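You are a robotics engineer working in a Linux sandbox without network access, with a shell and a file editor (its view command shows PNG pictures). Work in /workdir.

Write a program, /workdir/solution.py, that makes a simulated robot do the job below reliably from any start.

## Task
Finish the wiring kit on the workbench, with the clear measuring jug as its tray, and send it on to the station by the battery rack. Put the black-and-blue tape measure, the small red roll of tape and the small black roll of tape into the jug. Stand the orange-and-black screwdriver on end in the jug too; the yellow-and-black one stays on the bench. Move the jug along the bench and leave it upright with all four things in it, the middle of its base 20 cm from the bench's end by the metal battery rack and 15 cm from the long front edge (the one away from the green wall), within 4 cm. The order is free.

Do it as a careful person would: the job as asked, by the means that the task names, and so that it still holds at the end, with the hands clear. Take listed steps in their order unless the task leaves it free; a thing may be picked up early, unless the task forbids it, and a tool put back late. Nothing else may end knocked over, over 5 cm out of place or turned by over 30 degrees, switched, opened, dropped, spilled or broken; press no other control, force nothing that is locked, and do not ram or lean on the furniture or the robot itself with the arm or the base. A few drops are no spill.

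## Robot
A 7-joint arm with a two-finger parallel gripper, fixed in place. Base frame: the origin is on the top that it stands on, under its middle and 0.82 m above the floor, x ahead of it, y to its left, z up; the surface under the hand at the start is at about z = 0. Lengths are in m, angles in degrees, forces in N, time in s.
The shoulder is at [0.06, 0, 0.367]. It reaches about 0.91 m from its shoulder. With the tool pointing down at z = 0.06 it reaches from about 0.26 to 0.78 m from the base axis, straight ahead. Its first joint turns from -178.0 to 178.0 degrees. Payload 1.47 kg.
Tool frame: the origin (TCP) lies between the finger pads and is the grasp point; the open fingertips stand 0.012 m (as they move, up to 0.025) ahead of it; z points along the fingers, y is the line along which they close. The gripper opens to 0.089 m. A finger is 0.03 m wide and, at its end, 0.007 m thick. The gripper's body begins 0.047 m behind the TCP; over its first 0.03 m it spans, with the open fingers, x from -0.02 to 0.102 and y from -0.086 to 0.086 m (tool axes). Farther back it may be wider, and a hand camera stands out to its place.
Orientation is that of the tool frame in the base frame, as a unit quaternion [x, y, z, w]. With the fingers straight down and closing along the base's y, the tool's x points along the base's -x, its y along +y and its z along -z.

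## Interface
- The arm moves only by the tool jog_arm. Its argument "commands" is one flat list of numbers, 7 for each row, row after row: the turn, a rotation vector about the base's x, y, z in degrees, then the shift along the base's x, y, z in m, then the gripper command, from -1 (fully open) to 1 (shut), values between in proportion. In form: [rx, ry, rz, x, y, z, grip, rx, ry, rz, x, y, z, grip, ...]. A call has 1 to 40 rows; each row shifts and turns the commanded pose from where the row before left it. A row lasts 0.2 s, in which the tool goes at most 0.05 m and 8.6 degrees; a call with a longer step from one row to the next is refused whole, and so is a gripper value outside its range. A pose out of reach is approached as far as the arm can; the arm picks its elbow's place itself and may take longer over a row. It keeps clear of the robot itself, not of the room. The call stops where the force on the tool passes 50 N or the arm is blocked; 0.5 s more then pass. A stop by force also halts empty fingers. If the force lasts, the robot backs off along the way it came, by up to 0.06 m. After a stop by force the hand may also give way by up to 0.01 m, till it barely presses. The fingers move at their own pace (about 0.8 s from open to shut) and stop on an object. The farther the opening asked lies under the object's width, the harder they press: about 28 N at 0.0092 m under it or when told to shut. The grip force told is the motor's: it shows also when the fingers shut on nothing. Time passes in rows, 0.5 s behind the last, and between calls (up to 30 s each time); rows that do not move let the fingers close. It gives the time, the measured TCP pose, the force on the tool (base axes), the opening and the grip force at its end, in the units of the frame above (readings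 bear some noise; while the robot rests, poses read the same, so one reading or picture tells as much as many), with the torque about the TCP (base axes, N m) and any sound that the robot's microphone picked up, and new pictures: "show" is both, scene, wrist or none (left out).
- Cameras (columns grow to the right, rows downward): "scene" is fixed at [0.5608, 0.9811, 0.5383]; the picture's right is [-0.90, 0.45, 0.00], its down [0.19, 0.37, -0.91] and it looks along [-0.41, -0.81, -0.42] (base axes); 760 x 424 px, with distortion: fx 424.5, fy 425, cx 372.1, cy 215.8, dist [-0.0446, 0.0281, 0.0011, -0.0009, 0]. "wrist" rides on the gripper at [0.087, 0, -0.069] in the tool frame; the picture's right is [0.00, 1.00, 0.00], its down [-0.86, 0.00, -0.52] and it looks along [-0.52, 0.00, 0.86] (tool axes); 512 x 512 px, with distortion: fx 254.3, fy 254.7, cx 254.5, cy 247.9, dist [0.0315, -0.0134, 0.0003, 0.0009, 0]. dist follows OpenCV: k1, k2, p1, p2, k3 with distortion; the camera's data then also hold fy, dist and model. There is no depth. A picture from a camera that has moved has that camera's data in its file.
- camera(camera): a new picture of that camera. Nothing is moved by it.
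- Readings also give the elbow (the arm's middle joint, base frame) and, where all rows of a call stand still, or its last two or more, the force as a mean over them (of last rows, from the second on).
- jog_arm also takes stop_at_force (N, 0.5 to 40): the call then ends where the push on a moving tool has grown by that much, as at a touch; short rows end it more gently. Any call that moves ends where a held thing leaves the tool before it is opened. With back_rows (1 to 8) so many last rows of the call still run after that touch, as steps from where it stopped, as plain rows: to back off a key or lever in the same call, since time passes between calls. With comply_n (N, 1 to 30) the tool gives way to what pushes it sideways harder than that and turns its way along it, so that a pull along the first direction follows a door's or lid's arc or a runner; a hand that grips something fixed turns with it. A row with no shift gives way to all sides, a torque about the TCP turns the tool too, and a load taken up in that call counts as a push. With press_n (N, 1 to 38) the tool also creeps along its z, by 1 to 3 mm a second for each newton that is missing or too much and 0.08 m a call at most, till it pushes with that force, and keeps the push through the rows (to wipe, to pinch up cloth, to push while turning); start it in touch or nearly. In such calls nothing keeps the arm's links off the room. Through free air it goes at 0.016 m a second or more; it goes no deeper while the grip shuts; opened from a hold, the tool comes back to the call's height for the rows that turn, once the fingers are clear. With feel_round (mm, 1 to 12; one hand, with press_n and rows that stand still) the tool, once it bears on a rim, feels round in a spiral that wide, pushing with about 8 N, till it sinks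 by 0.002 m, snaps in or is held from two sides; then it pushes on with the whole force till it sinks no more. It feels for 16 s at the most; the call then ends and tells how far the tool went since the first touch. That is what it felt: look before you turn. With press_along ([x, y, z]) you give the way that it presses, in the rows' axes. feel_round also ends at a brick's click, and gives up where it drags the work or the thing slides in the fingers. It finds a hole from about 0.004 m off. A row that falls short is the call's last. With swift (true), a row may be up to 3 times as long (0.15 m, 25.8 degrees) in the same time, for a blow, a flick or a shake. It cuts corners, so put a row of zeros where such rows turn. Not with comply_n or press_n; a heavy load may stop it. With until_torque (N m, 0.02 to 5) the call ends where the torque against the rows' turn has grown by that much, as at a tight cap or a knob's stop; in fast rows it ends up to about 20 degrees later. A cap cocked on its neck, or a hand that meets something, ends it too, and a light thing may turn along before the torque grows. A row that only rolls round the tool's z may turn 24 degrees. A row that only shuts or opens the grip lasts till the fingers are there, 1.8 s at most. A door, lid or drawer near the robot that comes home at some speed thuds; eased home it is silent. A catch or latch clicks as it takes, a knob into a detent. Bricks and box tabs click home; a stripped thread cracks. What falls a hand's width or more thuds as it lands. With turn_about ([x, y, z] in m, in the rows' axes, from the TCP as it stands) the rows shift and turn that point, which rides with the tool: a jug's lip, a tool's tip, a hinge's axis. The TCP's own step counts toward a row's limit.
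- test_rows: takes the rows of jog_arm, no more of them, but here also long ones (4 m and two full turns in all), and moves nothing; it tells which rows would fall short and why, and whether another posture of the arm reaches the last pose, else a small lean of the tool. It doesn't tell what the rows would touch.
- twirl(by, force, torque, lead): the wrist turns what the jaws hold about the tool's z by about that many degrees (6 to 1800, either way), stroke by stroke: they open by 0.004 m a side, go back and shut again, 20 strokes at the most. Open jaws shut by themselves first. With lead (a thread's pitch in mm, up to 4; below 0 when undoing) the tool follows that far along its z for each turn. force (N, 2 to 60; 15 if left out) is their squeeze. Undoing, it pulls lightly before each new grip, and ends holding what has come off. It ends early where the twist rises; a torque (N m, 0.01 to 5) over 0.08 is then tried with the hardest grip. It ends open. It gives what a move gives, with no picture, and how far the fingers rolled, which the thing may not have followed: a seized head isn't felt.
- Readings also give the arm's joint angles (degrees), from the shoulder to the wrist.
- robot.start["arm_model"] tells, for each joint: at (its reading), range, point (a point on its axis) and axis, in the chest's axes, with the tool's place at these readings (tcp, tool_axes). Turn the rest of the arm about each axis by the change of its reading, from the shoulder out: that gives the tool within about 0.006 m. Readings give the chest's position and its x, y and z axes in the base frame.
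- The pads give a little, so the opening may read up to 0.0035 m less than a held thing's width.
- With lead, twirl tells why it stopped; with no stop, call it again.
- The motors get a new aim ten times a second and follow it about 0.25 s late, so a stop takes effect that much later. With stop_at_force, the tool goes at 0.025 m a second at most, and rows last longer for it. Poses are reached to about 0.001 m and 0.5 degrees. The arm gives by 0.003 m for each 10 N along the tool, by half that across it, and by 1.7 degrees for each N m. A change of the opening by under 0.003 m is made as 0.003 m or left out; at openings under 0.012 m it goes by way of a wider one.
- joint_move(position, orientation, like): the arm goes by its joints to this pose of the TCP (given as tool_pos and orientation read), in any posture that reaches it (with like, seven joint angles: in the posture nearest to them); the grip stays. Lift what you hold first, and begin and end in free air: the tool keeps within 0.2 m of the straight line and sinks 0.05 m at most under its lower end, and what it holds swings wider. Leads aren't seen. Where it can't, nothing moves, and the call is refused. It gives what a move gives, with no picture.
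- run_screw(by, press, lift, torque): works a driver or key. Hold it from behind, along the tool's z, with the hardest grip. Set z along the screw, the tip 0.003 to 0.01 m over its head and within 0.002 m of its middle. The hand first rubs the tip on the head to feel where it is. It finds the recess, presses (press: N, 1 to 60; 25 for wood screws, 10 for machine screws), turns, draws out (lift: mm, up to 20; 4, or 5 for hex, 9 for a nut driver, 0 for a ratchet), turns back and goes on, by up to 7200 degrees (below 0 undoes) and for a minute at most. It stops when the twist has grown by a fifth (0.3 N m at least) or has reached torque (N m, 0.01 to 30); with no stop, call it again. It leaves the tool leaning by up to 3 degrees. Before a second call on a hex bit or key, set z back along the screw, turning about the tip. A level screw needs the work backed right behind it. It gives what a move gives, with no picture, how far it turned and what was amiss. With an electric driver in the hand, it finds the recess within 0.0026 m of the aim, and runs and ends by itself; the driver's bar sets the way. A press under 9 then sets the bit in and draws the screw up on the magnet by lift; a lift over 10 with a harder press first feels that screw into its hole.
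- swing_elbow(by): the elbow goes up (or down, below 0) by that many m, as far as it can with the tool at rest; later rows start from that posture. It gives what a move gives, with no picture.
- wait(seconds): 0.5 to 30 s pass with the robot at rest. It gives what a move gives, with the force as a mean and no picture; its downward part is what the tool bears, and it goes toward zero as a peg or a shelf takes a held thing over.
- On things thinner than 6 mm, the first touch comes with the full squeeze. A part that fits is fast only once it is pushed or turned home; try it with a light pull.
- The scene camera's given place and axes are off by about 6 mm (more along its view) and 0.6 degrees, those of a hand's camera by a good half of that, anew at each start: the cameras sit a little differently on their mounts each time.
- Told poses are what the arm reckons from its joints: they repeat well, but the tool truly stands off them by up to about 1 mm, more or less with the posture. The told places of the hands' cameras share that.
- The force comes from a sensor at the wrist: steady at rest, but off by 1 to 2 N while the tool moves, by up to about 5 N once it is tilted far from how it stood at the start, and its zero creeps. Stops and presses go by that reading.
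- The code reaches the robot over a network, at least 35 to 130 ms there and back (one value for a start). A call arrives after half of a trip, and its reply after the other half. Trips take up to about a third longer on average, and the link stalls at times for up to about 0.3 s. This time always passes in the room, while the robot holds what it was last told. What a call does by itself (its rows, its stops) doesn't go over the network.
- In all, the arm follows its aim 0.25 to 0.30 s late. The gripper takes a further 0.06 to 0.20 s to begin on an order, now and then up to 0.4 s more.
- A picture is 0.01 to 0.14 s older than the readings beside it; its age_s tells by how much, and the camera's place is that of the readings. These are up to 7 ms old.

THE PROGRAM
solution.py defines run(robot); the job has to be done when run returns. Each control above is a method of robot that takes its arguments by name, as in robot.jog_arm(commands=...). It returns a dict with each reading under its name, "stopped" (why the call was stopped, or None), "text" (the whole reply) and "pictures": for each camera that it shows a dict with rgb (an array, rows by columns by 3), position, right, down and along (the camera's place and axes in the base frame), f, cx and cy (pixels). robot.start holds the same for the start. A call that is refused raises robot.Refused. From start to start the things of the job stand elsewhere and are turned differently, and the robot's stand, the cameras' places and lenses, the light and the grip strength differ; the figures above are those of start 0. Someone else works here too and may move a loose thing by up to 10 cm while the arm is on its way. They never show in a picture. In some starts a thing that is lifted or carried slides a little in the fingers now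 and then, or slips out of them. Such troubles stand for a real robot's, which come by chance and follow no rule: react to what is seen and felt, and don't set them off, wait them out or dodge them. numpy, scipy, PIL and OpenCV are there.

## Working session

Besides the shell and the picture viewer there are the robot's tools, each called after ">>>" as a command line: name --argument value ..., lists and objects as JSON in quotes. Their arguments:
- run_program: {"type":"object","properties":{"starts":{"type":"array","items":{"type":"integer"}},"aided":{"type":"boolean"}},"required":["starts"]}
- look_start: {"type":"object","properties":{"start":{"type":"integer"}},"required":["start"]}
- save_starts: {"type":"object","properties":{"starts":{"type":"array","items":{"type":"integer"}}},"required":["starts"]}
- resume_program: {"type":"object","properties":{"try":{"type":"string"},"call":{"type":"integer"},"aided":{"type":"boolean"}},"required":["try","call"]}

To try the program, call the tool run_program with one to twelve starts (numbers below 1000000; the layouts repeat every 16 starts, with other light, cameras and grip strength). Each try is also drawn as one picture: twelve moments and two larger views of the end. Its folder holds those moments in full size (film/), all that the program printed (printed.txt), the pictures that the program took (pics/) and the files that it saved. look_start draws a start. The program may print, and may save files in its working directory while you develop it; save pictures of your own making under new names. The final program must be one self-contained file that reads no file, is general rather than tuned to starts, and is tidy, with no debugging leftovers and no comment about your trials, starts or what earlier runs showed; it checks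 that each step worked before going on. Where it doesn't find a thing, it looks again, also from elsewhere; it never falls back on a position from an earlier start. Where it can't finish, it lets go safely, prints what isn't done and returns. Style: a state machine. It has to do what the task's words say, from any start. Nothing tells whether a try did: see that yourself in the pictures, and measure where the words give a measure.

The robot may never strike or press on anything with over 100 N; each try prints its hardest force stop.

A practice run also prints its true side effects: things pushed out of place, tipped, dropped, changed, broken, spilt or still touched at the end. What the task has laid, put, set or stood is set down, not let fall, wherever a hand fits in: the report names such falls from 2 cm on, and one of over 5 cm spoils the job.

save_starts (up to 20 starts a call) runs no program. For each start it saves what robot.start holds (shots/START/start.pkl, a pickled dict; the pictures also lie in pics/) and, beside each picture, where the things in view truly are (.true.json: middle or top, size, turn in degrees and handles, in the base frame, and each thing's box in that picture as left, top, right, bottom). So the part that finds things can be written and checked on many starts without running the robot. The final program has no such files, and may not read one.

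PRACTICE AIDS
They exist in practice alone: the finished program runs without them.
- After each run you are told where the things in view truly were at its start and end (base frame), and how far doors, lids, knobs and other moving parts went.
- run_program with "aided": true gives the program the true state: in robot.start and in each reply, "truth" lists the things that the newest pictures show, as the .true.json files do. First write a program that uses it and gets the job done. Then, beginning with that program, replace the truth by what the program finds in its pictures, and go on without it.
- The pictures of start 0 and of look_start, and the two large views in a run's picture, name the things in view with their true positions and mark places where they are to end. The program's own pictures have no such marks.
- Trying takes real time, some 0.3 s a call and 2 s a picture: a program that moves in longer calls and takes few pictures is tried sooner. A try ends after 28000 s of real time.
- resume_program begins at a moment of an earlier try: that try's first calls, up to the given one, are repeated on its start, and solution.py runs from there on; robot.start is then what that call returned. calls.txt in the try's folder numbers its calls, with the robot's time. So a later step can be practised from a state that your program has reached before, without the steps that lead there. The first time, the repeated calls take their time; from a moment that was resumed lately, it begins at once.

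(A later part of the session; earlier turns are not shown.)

```bash
cd /workdir; cat dev/p1_base.py dev/p2_arm.py
```

```text
"""Packs the wiring kit into the measuring jug and takes the jug to the battery rack's end.

A pose is [x, y, z, yaw, pitch, roll]: at pitch = roll = 0 the fingers point straight down and
the tool's x (the camera's side) points along yaw; pitch swings the fingers toward that side,
and roll to the left of it.
"""
from collections import Counter
from dataclasses import dataclass, replace
from itertools import product

import cv2
import numpy as np
from scipy import ndimage, optimize
from scipy.spatial.transform import Rotation

# The task's measures.
FROM_END, FROM_FRONT = 0.20, 0.15

# The robot.
SHOULDER = np.array([0.06, 0.0, 0.367])
PLATE = np.array([[-0.17, -0.14, 0.05], [0.14, 0.22, 0.10]])
COLUMN_RADIUS = 0.065
FULL_GAP = 0.089
FINGERS_DOWN = Rotation.from_euler("X", 180, degrees=True)
SAFE_HEIGHT, LOOK_HEIGHT, RAISED_HEIGHT = 0.27, 0.36, 0.42

# The things.
JUG_HEIGHT, JUG_RIM, JUG_BASE, JUG_FLOOR = 0.145, 0.060, 0.051, 0.004
JUG_SPOUT, JUG_HANDLE = 0.072, 0.101
ROLL_RADIUS, ROLL_HEIGHT = 0.031, 0.019
MEASURE_SIZE = (0.072, 0.032, 0.067)
DRIVER_LENGTH, DRIVER_RADIUS = 0.204, 0.016
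SHAFT_SPOT = 0.042  # how far from the jug's axis the screwdriver's tip is set down
JUG, RED, BLACK, MEASURE, DRIVER = "jug", "red roll", "black roll", "tape measure", "screwdriver"


@dataclass
class Thing:
    """Where a thing is: yaw points along the jug's handle or to the screwdriver's tip."""
    kind: str
    xy: np.ndarray
    yaw: float = 0.0
    flat: bool = True
    score: float = 0.0


class Setback(Exception):
    """A step didn't work out; the state machine takes stock and tries again."""


class Blocked(Setback):
    """There is no way to do a step as things stand."""


# ---------------------------------------------------------------- geometry

def wrap(angle):
    return (np.asarray(angle) + 180.0) % 360.0 - 180.0


def heading(angle):
    return np.stack([np.cos(np.radians(angle)), np.sin(np.radians(angle))], -1)


def bearing(vector):
    vector = np.asarray(vector)
    return np.degrees(np.arctan2(vector[..., 1], vector[..., 0]))


def norm(vector):
    return np.linalg.norm(vector, axis=-1)


def pose_at(xy, z, yaw, pitch=0.0, roll=0.0):
    return np.array([xy[0], xy[1], z, yaw, pitch, roll], float)


def at_height(pose, z):
    return np.r_[pose[:2], z, pose[3:]]


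def rotation(poses):
    angles = np.asarray(poses)[..., [3, 5, 4]] * [1, 1, -1]
    return Rotation.from_euler("ZXY", angles, degrees=True) * FINGERS_DOWN


def to_base(poses, points):
    """Points given in the tool frame, at one pose or many."""
    poses = np.asarray(poses)
    return points @ np.swapaxes(rotation(poses).as_matrix(), -1, -2) + poses[..., None, :3]


def to_tool(pose, points):
    return (points - pose[:3]) @ rotation(pose).as_matrix()


def placed(points, xy, yaw):
    """Points given in a thing's own frame, in the base frame."""
    c, s = heading(yaw)
    return points @ np.array([[c, s, 0], [-s, c, 0], [0, 0, 1]]) + [xy[0], xy[1], 0]


def unplaced(points, xy, yaw):
    return placed(points - [xy[0], xy[1], 0], (0, 0), -yaw)


def circle(radius, z, count=24):
    return np.c_[radius * heading(np.arange(count) * 360 / count), np.full(count, z)]


def lattice(low, high, counts):
    return np.array(list(product(*map(np.linspace, low, high, counts))))


def azimuth(pose):
    return bearing(np.asarray(pose)[..., :2] - SHOULDER[:2])


def unwound(pose):
    """The same pose, with the yaw that the wrist gets to without passing its stop."""
    return np.r_[pose[:3], azimuth(pose) + wrap(pose[3] - azimuth(pose)), pose[4:]]


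def densify(way, step, turn):
    poses = [way[0]]
    for a, b in zip(way, way[1:]):
        count = int(np.ceil(max(norm(b[:3] - a[:3]) / step, np.abs(b[3:] - a[3:]).sum() / turn)))
        poses += list(np.linspace(a, b, count + 1)[1:])
    return np.array(poses)


def fingertip(gap):
    """How far the fingertips stand ahead of the TCP; they swing on 55 mm links."""
    return np.sqrt(0.055 ** 2 - (0.0355 - (FULL_GAP - gap) / 2) ** 2) - 0.030


def finger_points(gap):
    """Points on the finger and its knuckle on the tool's +y side."""
    inner, tip = gap / 2, fingertip(gap)
    outline = ((0.0, 0.007), (0.012, 0.011), (0.025, 0.012), (0.038, 0.018), (0.048, 0.026),
               (0.058, 0.035), (0.070, 0.047), (0.085, 0.040))
    return np.array([[x, y, tip - back] for back, thick in outline
                     for x in (-0.015, 0, 0.015) for y in (inner, inner + thick)])


def hand_points(gap):
    """Points on the whole hand and the wrist, in the tool frame."""
    finger = finger_points(gap)
    body = [lattice((-x, -0.05, z), (x, 0.05, z), (3, 7, 1))
            for x, z in ((0.02, -0.047), (0.027, -0.07), (0.036, -0.10), (0.038, -0.13))]
    wrist = [circle(0.042, z, 10) for z in np.arange(-0.16, -0.3, -0.03)]
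    camera = lattice((0.074, -0.014, -0.10), (0.110, 0.014, -0.060), (3, 2, 3))
    strut = np.linspace((0.08, 0, -0.09), (0.04, 0, -0.125), 4)
    return np.vstack([finger, finger * [1, -1, 1], *body, *wrist, camera, strut])


def box_distance(points, low, high):
    out = np.maximum(np.subtract(low, points), np.subtract(points, high))
    return norm(np.maximum(out, 0)) + np.minimum(out.max(-1), 0)


def extent(thing):
    """Length, width and height of a roll or the tape measure, as it rests."""
    if thing.kind == MEASURE:
        length, thick, height = MEASURE_SIZE
    else:
        length, thick, height = 2 * ROLL_RADIUS, ROLL_HEIGHT, 2 * ROLL_RADIUS
    return (length, height, thick) if thing.flat else (length, thick, height)


def jug_radius(z):
    return JUG_BASE + (JUG_RIM - JUG_BASE) * np.clip(z / JUG_HEIGHT, 0, 1)


def distance_to(thing, points):
    """Distance of points from a thing; the jug is hollow."""
    p = unplaced(points, thing.xy, thing.yaw)
    radius, z = norm(p[..., :2]), p[..., 2]
    if thing.kind == JUG:
        wall = np.hypot(radius - jug_radius(z) + 0.001, np.maximum(z - JUG_HEIGHT, 0)) - 0.001
        handle = box_distance(p, (JUG_RIM, -0.011, 0.03), (JUG_HANDLE, 0.011, 0.138))
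        spout = box_distance(p, (-JUG_SPOUT, -0.015, 0.115), (-JUG_RIM, 0.015, JUG_HEIGHT))
        return np.minimum(wall, np.minimum(handle, spout))
    if thing.kind == DRIVER and not thing.flat:
        return np.maximum(radius - 0.025, z - DRIVER_LENGTH - JUG_FLOOR)
    if thing.kind == DRIVER:
        half = DRIVER_LENGTH / 2
        return np.minimum(box_distance(p, (-half, -0.017, -1), (0, 0.017, 0.031)),
                          box_distance(p, (0, -0.004, -1), (half + 0.01, 0.004, 0.02)))
    length, width, height = extent(thing)
    return box_distance(p, (-length / 2, -width / 2, -1), (length / 2, width / 2, height))


def distance_to_stand(points):
    """Distance from the robot's own plate and column."""
    column = norm(points[..., :2] - SHOULDER[:2]) - COLUMN_RADIUS
    return np.minimum(box_distance(points, *PLATE), column)


def outline_points(thing):
    """Points on a thing as it rests, for keeping it clear of others while it is carried."""
    if thing.kind == JUG:
        parts = [circle(jug_radius(z), z) for z in np.linspace(0, JUG_HEIGHT, 6)]
        own = np.vstack(parts + [np.linspace((JUG_HANDLE, 0, 0.03), (JUG_HANDLE, 0, 0.135), 5)])
    elif thing.kind == DRIVER:
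        half = DRIVER_LENGTH / 2
        own = np.vstack([lattice((-half, -0.015, 0), (0, 0.015, 0.03), (6, 2, 2)),
                         np.linspace((0, 0, 0.015), (half, 0, 0.015), 8)])
    elif thing.kind != MEASURE and thing.flat:
        own = np.vstack([circle(ROLL_RADIUS, z, 12) for z in (0, ROLL_HEIGHT)])
    else:
        length, width, height = 0.9 * np.array(extent(thing))
        own = lattice((-length / 2, -width / 2, 0), (length / 2, width / 2, height), (3, 3, 3))
    return placed(own, thing.xy, thing.yaw)



# ---------------------------------------------------------------- the arm

class Arm:
    """Moves the tool along ways (lists of poses) and keeps the newest readings."""

    def __init__(self, robot):
        self.robot = robot
        self.reading = robot.start
        self.grip = -1.0

    @property
    def pose(self):
        turn = Rotation.from_quat(self.reading["orientation"]) * FINGERS_DOWN
        yaw, roll, pitch = turn.as_euler("ZXY", degrees=True)
        place, joints = self.reading["tool_pos"], self.reading["joint angles"]
        twist = np.clip(joints[6] + joints[4] * np.cos(np.radians(joints[5])), -150, 150)
        guess = azimuth(place) - twist
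        return np.r_[place, guess + wrap(yaw - guess), -pitch, roll]

    @property
    def gap(self):
        return self.reading["finger_gap"]

    def _rows(self, way, step, turn):
        poses = densify([self.pose, *way], step, turn)
        turns = (rotation(poses[1:]) * rotation(poses[:-1]).inv()).as_rotvec(degrees=True)
        return np.c_[turns, np.diff(poses[:, :3], axis=0), np.full(len(turns), self.grip)]

    def _jog(self, rows, **options):
        self.reading = self.robot.jog_arm(commands=np.ravel(rows).tolist(), **options)
        return self.reading["stopped"]

    def reaches(self, way):
        rows = self._rows(way, 0.3, 30.0)
        if len(rows) > 40:
            return False
        return "fall short" not in self.robot.test_rows(commands=rows.ravel().tolist())["text"]

    def follow(self, way, step=0.04, turn=7.5):
        rows = self._rows(way, step, turn)
        for first in range(0, len(rows), 40):
            if self._jog(rows[first:first + 40]):
                raise Setback(f"the arm was stopped: {self.reading['stopped']}")
        if norm(self.pose[:3] - way[-1][:3]) > 0.008:
            raise Setback("the arm fell short")

    def rise(self):
        """Goes up into free air; higher with the hand level, as the screwdriver may hang in it."""
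        height = SAFE_HEIGHT if self.pose[4] < 45 else RAISED_HEIGHT
        if self.pose[2] < height - 0.01:
            self.follow([at_height(self.pose, height)])

    def swing_to(self, pose):
        """Goes to a pose in free air by the joints, which also straightens the arm's posture."""
        self.rise()
        try:
            self.reading = self.robot.joint_move(
                position=pose[:3].tolist(), orientation=rotation(pose).as_quat().tolist(),
                like=plain_posture(pose))
        except self.robot.Refused:
            self.follow(route(self.pose, pose, SAFE_HEIGHT))
        if self.reading["stopped"]:
            raise Setback(f"the arm was stopped: {self.reading['stopped']}")

    def feel(self, goal, force):
        """Goes straight to goal, or to the first touch. Returns how much of the way is left."""
        step = max(0.005, norm(goal[:3] - self.pose[:3]) / 38)
        self._jog(self._rows([goal], step, 7.5), stop_at_force=force)
        return norm(self.pose[:3] - goal[:3])

    def set_gap(self, gap):
        self.grip = float(np.clip(1 - 2 * gap / FULL_GAP, -1, 1))
        self._jog([0, 0, 0, 0, 0, 0, self.grip])

    def weight(self):
        """The downward force on the tool, at rest."""
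        self.reading = self.robot.wait(seconds=0.6)
        return -self.reading["wrist_force"][2]

    def picture(self):
        return self.robot.camera(camera="wrist")["pictures"]["wrist"]


def plain_posture(pose):
    """Joint angles, elbow up, for a pose whose fingers lie in the arm's upright plane."""
    upper, fore = 0.2977, 0.3512
    c, s = heading(pose[4])
    out = norm(pose[:2] - SHOULDER[:2]) - 0.247 * s - 0.076 * c
    up = pose[2] - SHOULDER[2] + 0.247 * c - 0.076 * s
    span = np.clip(np.hypot(out, up), 0.1, 0.645)
    opening = np.arccos((upper ** 2 + span ** 2 - fore ** 2) / (2 * upper * span))
    bend = np.arccos((upper ** 2 + fore ** 2 - span ** 2) / (2 * upper * fore))
    shoulder, elbow = 79.8 - np.degrees(np.arctan2(up, out) + opening), 202.9 - np.degrees(bend)
    angles = [azimuth(pose), shoulder, 0, elbow, 0, 180 - shoulder - elbow - pose[4],
              azimuth(pose) - pose[3]]
    return [float(angle) for angle in angles]


def viewpoint(xy):
    """A pose from which the hand's camera sees xy from above."""
    distance, facing = norm(xy - SHOULDER[:2]), azimuth(xy)
    pitch = np.interp(distance, [0.20, 0.45, 0.71, 0.85], [-10, 15, 15, 28])
    out = np.clip(distance - 0.13, 0.32, 0.58) + 0.247 * np.sin(np.radians(pitch))
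    return pose_at(SHOULDER[:2] + out * heading(facing), LOOK_HEIGHT, facing, pitch)


def route(start, goal, height):
    """Up to height, across (round the robot's column) and down to goal."""
    way = [at_height(start, max(start[2], height)), at_height(goal, max(goal[2], height))]
    a, b = way[0][:2] - SHOULDER[:2], way[1][:2] - SHOULDER[:2]
    share = np.clip(-a @ (b - a) / max((b - a) @ (b - a), 1e-9), 0, 1)
    nearest = a + share * (b - a)
    if norm(nearest) < min(0.24, norm(a) - 0.01, norm(b) - 0.01):
        via = way[0] + share * (way[1] - way[0])
        via[:2] = SHOULDER[:2] + 0.25 * heading(bearing(nearest) if nearest[0] > 0.05 else 0)
        way.insert(1, via)
    return way + [goal]


def strain(pose):
    """How awkward a pose is for the arm: 0 is easy, from about 3 on it is hardly reached."""
    flange = pose[:3] - 0.247 * rotation(pose).as_matrix()[:, 2] - SHOULDER
    span = np.hypot(norm(flange[:2]) - 0.076, flange[2])
    twist = abs(pose[3] - azimuth(pose))
    return (max(0, 0.19 - span) / 0.025 + max(0, span - 0.615) / 0.015
            + max(0, twist - 120) / 25 + twist / 400)


def backed_off(pose, distance):
    return np.r_[to_base(pose, np.array([[0, 0, -distance]]))[0], pose[3:]]
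```

```bash
cd /workdir; cat dev/p4_job.py
```

```text
# ---------------------------------------------------------------- ways of taking a thing

@dataclass
class Grasp:
    pose: np.ndarray
    opening: float
    width: float
    stands: bool = False


@dataclass
class Load:
    """What the hand holds: the thing as it rested, and its outline in the tool frame."""
    thing: Thing
    pose: np.ndarray
    width: float
    points: np.ndarray


def grasp_round(point, angles, opening, width, lowest):
    """A grasp centred on a point, as deep as lets the fingertips stay above the height lowest."""
    pose = np.r_[point, angles]
    tips = to_base(pose, np.vstack([hand_points(opening), hand_points(width)]))
    slope = -rotation(pose).as_matrix()[2, 2]
    return Grasp(unwound(backed_off(pose, (lowest - tips[:, 2].min()) / slope)), opening, width)


def jug_grasps(jug):
    """Pinches of the wall under the rim, between the handle and the spout."""
    for angle, side, pitch in product((50, 75, 100, 125, -50, -75, -100, -125), (1, -1),
                                      (0, -15, 15)):
        outward = jug.yaw + angle
        pad = jug.xy + (jug_radius(0.128) - 0.001) * heading(outward)
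        pose = pose_at(pad, 0.128, outward + 90 * side, pitch, 3.5 * side)
        yield abs(pitch) / 8, Grasp(unwound(backed_off(pose, 0.008)), 0.028, 0.005)


def driver_grasps(driver):
    """Grasps near the butt let it be stood up; the others only let it be laid elsewhere."""
    for_standing = product((0.170, 0.163, 0.178), (180,), (-10, -3), (0,))
    for_moving = product((0.115, 0.14, 0.165), (0, 180), (0, -15, 15, -30, 30), (0, -15, 15))
    for stands, choices in ((True, for_standing), (False, for_moving)):
        for (from_tip, turn, pitch, roll), spare in product(choices, (0.026, 0.014)):
            xy = driver.xy + (DRIVER_LENGTH / 2 - from_tip) * heading(driver.yaw)
            width = np.interp(from_tip, (0.125, 0.165), (0.025, 2 * DRIVER_RADIUS))
            grasp = grasp_round(np.r_[xy, DRIVER_RADIUS], (driver.yaw + turn, pitch, roll),
                                width + spare, width, 0.003)
            cost = abs(from_tip - 0.170) / 0.02 if stands else 4 + abs(from_tip - 0.14) / 0.04
            cost += abs(pitch + 10) / 20 + abs(roll) / 8 + (0.026 - spare) / 0.015
            yield cost, replace(grasp, stands=stands)


def block_grasps(thing):
    """Grasps across a roll or the tape measure."""
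    _, width, height = extent(thing)
    if thing.flat:
        turns = range(0, 360, 90 if thing.kind == MEASURE else 20)
    else:
        turns = (0, 180)
    leans = [(pitch, 0) for pitch in (0, -10, 10, -20, 20, -32, 32)]
    leans += list(product((0, -15, 15), (-12, 12)))
    opening, lowest = min(FULL_GAP, width + 0.034), max(0.003, height - 0.027)
    for turn, (pitch, roll) in product(turns, leans):
        point = np.r_[thing.xy, (height + lowest) / 2]
        yield abs(pitch) / 8 + abs(roll) / 4, grasp_round(point, (thing.yaw + turn, pitch, roll),
                                                          opening, width, lowest)


def grasps(thing):
    return {JUG: jug_grasps, DRIVER: driver_grasps}.get(thing.kind, block_grasps)(thing)


def has_moved(old, new, tolerance):
    ends = [placed(np.array([[-0.07, 0, 0], [0.07, 0, 0]]), t.xy, t.yaw) for t in (old, new)]
    if old.kind == DRIVER:
        return norm(ends[0] - ends[1])[0] > tolerance or abs(wrap(old.yaw - new.yaw)) > 8
    is_round = old.kind == JUG or (old.kind in (RED, BLACK) and old.flat)
    turned = not is_round and abs(wrap(2 * (old.yaw - new.yaw))) > 24
    return turned or old.flat != new.flat or norm(old.xy - new.xy) > tolerance


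def tight(room, wanted):
    """The cost of having less room than wanted."""
    return 3 * max(0.0, 1 - room / wanted)


# ---------------------------------------------------------------- the state machine

class Job:
    """Each state is a method that returns the next state, or None at the end.

    survey -> choose -> reach -> grip -> stow -> check_stowed -> choose       (rolls, tape measure)
                                      -> move_jug -> check_jug -> choose      (jug)
                                      -> bring -> aim -> stand -> check_jug   (screwdriver)
    choose -> leave -> report once nothing is left to do. A Setback leads to recover.
    """
    SURVEY = ((0.30, 0.68), (0.30, 0.36), (0.33, 0.05), (0.28, -0.32))
    SEARCH = ((0.12, 0.60), (0.42, 0.52), (0.30, 0.20), (0.30, -0.14), (0.25, -0.56))
    MOST_SETBACKS = 9

    def __init__(self, robot):
        self.arm = Arm(robot)
        self.bench = Bench()
        self.mount = np.zeros(3)
        self.world = {}
        self.inside = set()
        self.blocked = set()
        self.setbacks = Counter()
        self.bad_grasps = []
        self.target = self.grasp = self.load = self.wall_room = self.doubted_jug = None
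        self.measure_yaw = 0.0

    # ---- looking

    def view(self):
        return View(self.arm.picture(), self.arm.pose, self.arm.gap, self.load, self.mount)

    def study(self, view):
        """Brings the places of the things up to date from a view from above."""
        for kind in [JUG] if self.load else [JUG, *self.loose()]:
            known, jug = self.world.get(kind), self.world.get(JUG)
            found = find(view, kind, known)
            if found and jug and kind != JUG and norm(found.xy - jug.xy) < JUG_BASE:
                found = None
            if known and view.shows(known):
                del self.world[kind]
            if found and (kind not in self.world or found.score > known.score):
                self.world[kind] = found
        self.bench.note(view, self.world.values())
        return view

    def look_at(self, xy):
        self.arm.swing_to(viewpoint(np.asarray(xy)))
        return self.study(self.view())

    def still_there(self, kind, tolerance):
        """Looks for one thing from where the hand is; one that doesn't show is forgotten."""
        known = self.world.pop(kind)
        found = find(self.view(), kind, known)
        if found:
            self.world[kind] = found
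        return found is not None and not has_moved(known, found, tolerance)

    def seek(self, kind):
        """Finds a thing, first where it was last, then all over the bench; ends above it."""
        first = self.world[kind].xy if kind in self.world else self.arm.pose[:2]
        for xy in [first] + sorted(self.SURVEY + self.SEARCH, key=lambda xy: norm(xy - first)):
            view = self.look_at(xy)
            if kind in self.world and norm(self.world[kind].xy - xy) > 0.04:
                view = self.look_at(self.world[kind].xy)
            if kind in self.world:
                return view
        self.setbacks[self.target] += 3
        raise Setback(f"the {kind} is nowhere to be seen")

    # ---- planning

    def clearance(self, way, points, ignore=()):
        cloud = to_base(densify(way, 0.015, 6.0), points).reshape(-1, 3)
        cloud = cloud[cloud[:, 2] < max(0.3, cloud[:, 2].min() + 0.01)]
        others = [thing for kind, thing in self.world.items() if kind not in ignore]
        return min(distance_to_stand(cloud).min(), 1.0,
                   *(distance_to(thing, cloud).min() for thing in others))

    def cheapest(self, options, points, what):
        """The cheapest (cost, way, ...) that is in reach, and clear of things up to its last leg."""
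        for _, way, *rest in sorted(options, key=lambda option: option[0])[:80]:
            if self.clearance(way[:-1], points) > 0.003 and self.arm.reaches(way):
                return way, *rest
        raise Blocked(f"there is no way to {what}")

    def hand_and_load(self):
        return np.vstack([hand_points(self.load.width), self.load.points])

    def carrying_ways(self, goal, lifts):
        """Yields (cost, way) for the load: low, and not along the bench's edge, if possible."""
        now, rest = self.arm.pose, self.load.pose[2]
        for lift in lifts:
            yield 1 + 20 * lift, route(now, goal, rest + lift)
            inboard = pose_at(self.bench.inboard(now[:2], 0.10), rest + lift, *now[3:])
            if now[2] < rest + 0.01 and norm(inboard[:2] - now[:2]) > 0.01:
                first = at_height(now, rest + min(lift, 0.03))
                yield 20 * lift, [first] + route(inboard, goal, rest + lift)

    def plan_grasp(self, thing):
        now, options = self.arm.pose, []
        for cost, grasp in grasps(thing):
            cost += strain(grasp.pose) + abs(grasp.pose[3] - now[3]) / 300
            if cost > 14:
                continue
            hand, near = hand_points(grasp.opening), backed_off(grasp.pose, 0.08)
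            room = self.clearance([near, grasp.pose], hand, ignore=[thing.kind])
            if room < 0.004:
                continue
            cost += tight(room, 0.03) + tight(self.bench.room(to_base(grasp.pose, hand)), 0.012)
            cost += 2 * sum(norm(grasp.pose[:2] - bad[:2]) < 0.016 and abs(grasp.pose[3] - bad[3]) < 25
                            for bad in self.bad_grasps)
            options.append((cost + 0.1, route(now, near, SAFE_HEIGHT) + [grasp.pose], grasp))
            if norm(near[:3] - now[:3]) < 0.05:
                options.append((cost, [near, grasp.pose], grasp))
        return self.cheapest(options, hand_points(FULL_GAP), f"take the {thing.kind}")

    def plan_stow(self):
        """The way to the pose at which the hand is deepest in the jug."""
        jug, load, options = self.world[JUG], self.load, []
        hand = hand_points(load.width + 0.007)
        heights = np.arange(0.2, 0.08, -0.003)
        for yaw, pitch in product(range(0, 360, 20), (0, -10, 10, -20, 20)):
            pose = pose_at((0, 0), 0, yaw, pitch)
            held = to_base(pose, load.points)
            pose = unwound(pose_at(jug.xy - held[:, :2].mean(0), 0, yaw, pitch))
            cloud = to_base(pose, hand) + heights[:, None, None] * [0, 0, 1]
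            free = np.minimum(distance_to(jug, cloud), distance_to_stand(cloud)).min(1) > 0.003
            pose[2] = heights[np.argmin(np.r_[free, False]) - 1]
            if not free[0] or pose[2] + held[:, 2].min() > JUG_HEIGHT - 0.015:
                continue
            cost = (strain(pose) + abs(pitch - load.pose[4]) / 8 + pose[2] / 0.01
                    + abs(pose[3] - self.arm.pose[3]) / 200)
            lift = JUG_HEIGHT + 0.03 - held[:, 2].min() - load.pose[2]
            options += [(cost + extra, way) for extra, way in self.carrying_ways(pose, [lift])]
        return self.cheapest(options, self.hand_and_load(), "get into the jug")[0]

    def plan_set_down(self, places):
        """The way to set the load down at one of the places (cost, xy, turn)."""
        load, points, options = self.load, self.hand_and_load(), []
        lifts = (0.025, 0.06, 0.09) if load.thing.kind == JUG else (0.05, 0.12, 0.18)
        for cost, xy, turn in places:
            spot = placed(np.r_[load.pose[:2] - load.thing.xy, 0], xy, turn)
            pose = unwound(pose_at(spot, *load.pose[2:] + [0, turn, 0, 0]))
            room = self.clearance([pose], points)
            if room < 0.01:
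                continue
            cost += strain(pose) + abs(pose[3] - self.arm.pose[3]) / 150 + tight(room, 0.05)
            cost += tight(self.bench.room(to_base(pose, points)), 0.025)
            options += [(cost + extra, way, xy, turn)
                        for extra, way in self.carrying_ways(pose, lifts)]
        return self.cheapest(options, points, f"set the {load.thing.kind} down")

    def parking_places(self):
        """Places on the open bench from which the load can well be taken again."""
        load = self.load
        for spot, turn in product(lattice((0.20, -0.40, 0), (0.36, 0.48, 0), (5, 12, 1)),
                                  range(-180, 180, 30)):
            xy = self.bench.inboard(spot[:2], 0.09)
            yaw = load.thing.yaw + turn
            again = unwound(pose_at(xy - 0.07 * heading(yaw), 0.03, yaw + 180))
            if norm(xy - SHOULDER[:2]) > 0.29 and norm(xy - load.thing.xy) > 0.06:
                yield strain(again) + 3 * norm(xy - self.arm.pose[:2]), xy, turn

    def plan_standing(self, tried):
        """The way to put the screwdriver's tip on the jug's floor, beside what lies there."""
        jug, load, options = self.world[JUG], self.load, []
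        facing, points = azimuth(jug.xy), self.hand_and_load()
        for (angle, free), lean in product(self.wall_room.items(), (0, -8, 8)):
            along, across = heading(angle - facing)
            pose = pose_at((0, 0), 0, facing, 90 + load.pose[4] + lean + 4 * along, 4 * across)
            spot = np.r_[jug.xy + SHAFT_SPOT * heading(angle), JUG_FLOOR]
            pose[:3] = spot - to_base(pose, load.points[-1:])[0]
            room = self.clearance([pose], hand_points(0.055))
            if room < 0.002 or self.clearance([pose], points) < -0.0005:
                continue
            cost = (tight(free, 0.015) + 0.7 * abs(along) + abs(lean) / 8 + tight(room, 0.012) / 3
                    + 3 * sum(abs(wrap(angle - old)) < 40 for old in tried))
            over = pose + [0, 0, JUG_HEIGHT + 0.04, 0, 0, 0]
            options.append((cost, [at_height(self.arm.pose, over[2]), over, pose], angle))
        return self.cheapest(options, points, "stand the screwdriver in the jug")

    # ---- handling

    def holding(self):
        return self.load is not None and self.arm.gap > max(self.load.width - 0.009, 0.002)

    def check_hold(self):
        self.arm.weight()
        if not self.holding():
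            raise Setback(f"the {self.target} slipped out of the fingers")

    def check_seat(self, view):
        if not (self.holding() and sits_straight(view, self.load)):
            raise Setback("the screwdriver has shifted in the fingers")

    def let_go(self, extra):
        self.arm.set_gap(self.load.width + extra)
        self.load = None

    def set_down(self, places):
        arm, thing = self.arm, self.load.thing
        way, xy, turn = self.plan_set_down(places)
        resting = arm.pose[2] < self.load.pose[2] + 0.005
        unloaded = arm.weight()
        arm.follow(way[:1], step=0.01)
        if thing.kind == JUG and resting and arm.weight() - unloaded < 0.5:
            raise Setback("the jug didn't come up")
        arm.follow(way[1:-1], step=0.025, turn=4.0)
        self.check_hold()
        arm.feel(way[-1] - [0, 0, 0.002, 0, 0, 0], 7 if thing.kind == JUG else 4)
        self.let_go(0.016)
        self.world[thing.kind] = replace(thing, xy=xy, yaw=thing.yaw + turn)
        arm.follow([backed_off(arm.pose, 0.05)], step=0.02)

    def loose(self):
        return [kind for kind in (BLACK, RED, MEASURE, DRIVER) if kind not in self.inside]

    def left_to_do(self):
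        jug, slack = self.world.get(JUG), 0.028 if DRIVER in self.inside else 0.016
        there = jug and self.bench.corner is not None and norm(jug.xy - self.bench.goal()) < slack
        return self.loose() + [JUG] * (not there)

    # ---- the states

    def survey(self):
        """Looks over the bench for the things, for what else lies there, and for its corner."""
        arm, pictures, poses = self.arm, [], []
        for xy in self.SURVEY:
            arm.swing_to(viewpoint(np.array(xy)))
            pictures.append(arm.picture())
            poses.append(arm.pose)
        self.mount = mount_error([arm.robot.start["pictures"]["wrist"], *pictures], arm.pose, arm.gap)
        for picture, pose in zip(pictures, poses):
            self.study(View(picture, pose, arm.gap, None, self.mount))
        for xy in self.SEARCH:
            if self.bench.find_corner():
                self.seek(JUG)
                return self.choose
            self.look_at(xy)
        raise Setback("the bench's corner isn't to be seen")

    def choose(self):
        """The screwdriver comes last: standing in the jug, it is in the hand's way."""
        if self.bench.corner is None:
            return self.survey if self.setbacks[None] < 2 else self.leave
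        left = [kind for kind in self.left_to_do() if self.setbacks[kind] < self.MOST_SETBACKS]
        if not left:
            return self.leave
        self.target = min(left, key=lambda kind: (kind == DRIVER, kind in self.blocked,
                                                  self.setbacks[kind] * (kind in self.blocked)))
        if JUG not in self.world:
            self.seek(JUG)
            return self.choose
        return self.reach

    def reach(self):
        """Brings the open fingers round the target, checking on it as they come closer."""
        arm, kind = self.arm, self.target
        self.seek(kind)
        for tolerance in (0.003, 0.004, 0.005, 0.006, 0.007):
            way, self.grasp = self.plan_grasp(self.world[kind])
            arm.follow(way[:-1])
            arm.set_gap(self.grasp.opening)
            if self.still_there(kind, tolerance):
                return self.close_in
            if kind not in self.world:
                break
        self.bad_grasps.append(self.grasp.pose)
        raise Setback(f"the {kind} isn't where it was")

    def close_in(self):
        """The jug and the screwdriver don't show well between the fingers; the grip tells."""
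        kind = self.target
        short = self.arm.feel(self.grasp.pose, 9 if kind == DRIVER else 5)
        if short > (0.008 if kind == DRIVER else 0.005):
            problem = f"the fingers met something on the way to the {kind}"
        elif kind not in (JUG, DRIVER) and not self.still_there(kind, 0.012):
            problem = f"the {kind} isn't between the fingers"
        else:
            return self.grip
        self.bad_grasps.append(self.grasp.pose)
        raise Setback(problem)

    def grip(self):
        arm, kind, grasp = self.arm, self.target, self.grasp
        arm.set_gap(0.0)
        if not 0.85 * grasp.width - 0.002 < arm.gap < grasp.width + 0.012:
            self.bad_grasps.append(grasp.pose)
            arm.set_gap(grasp.opening)
            raise Setback(f"the fingers missed the {kind}")
        thing = self.world.pop(kind)
        points = to_tool(arm.pose, outline_points(thing))
        if kind != JUG:
            points[:, 1] -= points[:, 1].mean()
        self.load = Load(thing, arm.pose, arm.gap, points)
        if kind == DRIVER:
            return self.bring if grasp.stands else self.park
        return self.move_jug if kind == JUG else self.stow

    def stow(self):
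        """Lowers the load into the jug as far as the hand goes, and lets go."""
        arm = self.arm
        for tolerance in (0.003, 0.003, 0.004, 0.005, 0.005):
            if JUG not in self.world:
                self.seek(JUG)
            way = self.plan_stow()
            arm.follow(way[:-1])
            if not self.still_there(JUG, tolerance):
                continue
            jug = self.world[JUG]
            if arm.feel(way[-1], 3) > 0.002:
                arm.follow([arm.pose + [0, 0, 0.002, 0, 0, 0]])
            self.check_hold()
            sunk = to_base(arm.pose, self.load.points)[:, 2].min() < JUG_HEIGHT - 0.005
            if self.still_there(JUG, 0.015) and sunk:
                if self.target == MEASURE:
                    self.measure_yaw = arm.pose[3] - jug.yaw
                self.let_go(0.007)
                return self.check_stowed
            arm.follow(way[-2:-1])
        raise Setback(f"the {self.target} doesn't go into the jug")

    def check_stowed(self):
        self.inside.add(self.target)
        if not shows_in_jug(self.seek(JUG), self.world[JUG], self.target):
            self.inside.remove(self.target)
            raise Setback(f"the {self.target} isn't to be seen in the jug")
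        self.blocked.clear()
        return self.choose

    def park(self):
        """Lays the load where there is room to take it again."""
        self.set_down(self.parking_places())
        self.setbacks[self.target] += 1
        return self.choose

    def move_jug(self):
        """The tape measure is turned to point at the robot: that leaves room at its sides."""
        jug, goal, places = self.load.thing, self.bench.goal(), []
        if DRIVER in self.inside:
            self.world.pop(DRIVER, None)
        for turn in range(-180, 180, 15):
            handle = jug.yaw + turn - azimuth(goal)
            cost = 3 * abs(heading(handle + self.measure_yaw)[1]) + (abs(wrap(handle)) > 140)
            places.append((cost * (DRIVER not in self.inside), goal, turn))
        try:
            self.set_down(places)
        except Blocked:
            self.set_down(self.parking_places())
        self.setbacks[JUG] += 1
        self.blocked.clear()
        return self.check_jug

    def check_jug(self):
        """Measures where the jug stands, and whether the screwdriver stands in it."""
        view = self.seek(JUG)
        if DRIVER in self.inside:
            standing = find_standing(view, self.world[JUG])
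            if standing is None:
                self.inside.remove(DRIVER)
                self.world.pop(DRIVER, None)
                self.target = DRIVER
                raise Setback("the screwdriver doesn't stand in the jug")
            self.world[DRIVER] = standing
        return self.choose

    def bring(self):
        """Carries the screwdriver low over the bench, up to the jug."""
        xy = self.world[JUG].xy
        ready = pose_at(xy - 0.2 * heading(azimuth(xy)), 0.15, azimuth(xy), self.load.pose[4])
        way, = self.cheapest(self.carrying_ways(ready, (0.06, 0.12, 0.2)), self.hand_and_load(),
                             "carry the screwdriver")
        self.arm.follow(way)
        return self.aim

    def aim(self):
        """Looks for room in the jug, then turns the screwdriver tip down, well short of it."""
        view = self.seek(JUG)
        self.check_seat(view)
        jug, angles = self.world[JUG], np.arange(0, 360, 15)
        self.wall_room = dict(zip(angles, room_at_wall(view, jug, angles)))
        facing = azimuth(jug.xy)
        self.arm.swing_to(pose_at(jug.xy - 0.15 * heading(facing), RAISED_HEIGHT, facing, 78))
        return self.stand

    def stand(self):
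        """Feels for the jug's floor with the screwdriver's tip, and lets go there."""
        arm, jug, tried = self.arm, self.world[JUG], []
        for allowed in (0.010, 0.016, 0.022, 0.028):
            way, angle = self.plan_standing(tried)
            arm.follow(way[:-1])
            self.check_seat(self.view())
            if arm.feel(way[-1] - [0, 0, 0.01, 0, 0, 0], 3) - 0.01 < allowed:
                break
            tried.append(angle)
            arm.follow(way[-2:-1], step=0.02)
        else:
            raise Setback("the screwdriver's tip doesn't get down to the jug's floor")
        seen_twice = self.doubted_jug and not has_moved(self.doubted_jug, jug, 0.005)
        if not (seen_twice or rim_shows(self.view(), jug)):
            self.doubted_jug = jug
            self.setbacks[DRIVER] += 1
            return self.aim if self.setbacks[DRIVER] < self.MOST_SETBACKS else self.put_back
        self.let_go(0.022)
        self.inside.add(DRIVER)
        arm.follow([backed_off(arm.pose, 0.07)], step=0.02)
        return self.check_jug

    def recover(self):
        """Frees the hand; a thing that slipped out is looked for where it fell."""
        arm = self.arm
        arm.weight()
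        if self.holding():
            return self.put_back
        lost, self.load = self.load, None
        if lost:
            arm.set_gap(lost.width + 0.016)
        if arm.pose[2] < 0.12:
            arm.follow([backed_off(arm.pose, 0.06)], step=0.02)
        if not lost:
            return self.choose
        self.look_at(arm.pose[:2])
        return self.choose if self.target in self.world else self.find_lost

    def find_lost(self):
        """What isn't on the bench may have fallen into the jug."""
        view, kind = self.seek(JUG), self.target
        if kind in self.world:
            return self.choose
        jug = self.world[JUG]
        if find_standing(view, jug) if kind == DRIVER else shows_in_jug(view, jug, kind):
            self.inside.add(kind)
        return self.check_jug

    def put_back(self):
        """Sets the load down again: the jug where it hangs, other things on the open bench."""
        arm, load = self.arm, self.load
        if load.thing.kind == JUG:
            arm.feel(at_height(arm.pose, load.pose[2] - 0.002), 7)
            self.let_go(0.016)
            return self.recover
        if arm.pose[4] > 45:
            arm.swing_to(viewpoint(arm.pose[:2]))
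        self.set_down([*self.parking_places(), (3, load.thing.xy, 0)])
        return self.choose

    def leave(self):
        """Lowers whatever is still held until it touches, lets go and takes the hand clear."""
        if self.holding():
            self.arm.feel(at_height(self.arm.pose, self.load.pose[2] - 0.002), 7)
            self.let_go(0.016)
        self.arm.rise()
        return self.report

    def report(self):
        left = self.left_to_do()
        for kind in left:
            print("Not done: the jug isn't at its place." if kind == JUG
                  else f"Not done: the {kind} isn't in the jug.")
        if not left:
            print("Done: the jug stands at its place with all four things in it.")

    def after(self, state, setback):
        """The state that follows a setback in state."""
        print(f"Setback: {setback}")
        self.setbacks[self.target] += 1
        if isinstance(setback, Blocked):
            self.blocked.add(self.target)
        if state == self.leave:
            return self.report
        return self.leave if self.setbacks[self.target] > self.MOST_SETBACKS + 5 else self.recover


def run(robot):
    job = Job(robot)
    state = job.survey
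    while state:
        try:
            state = state()
        except (Setback, robot.Refused) as setback:
            state = job.after(state, setback)
```

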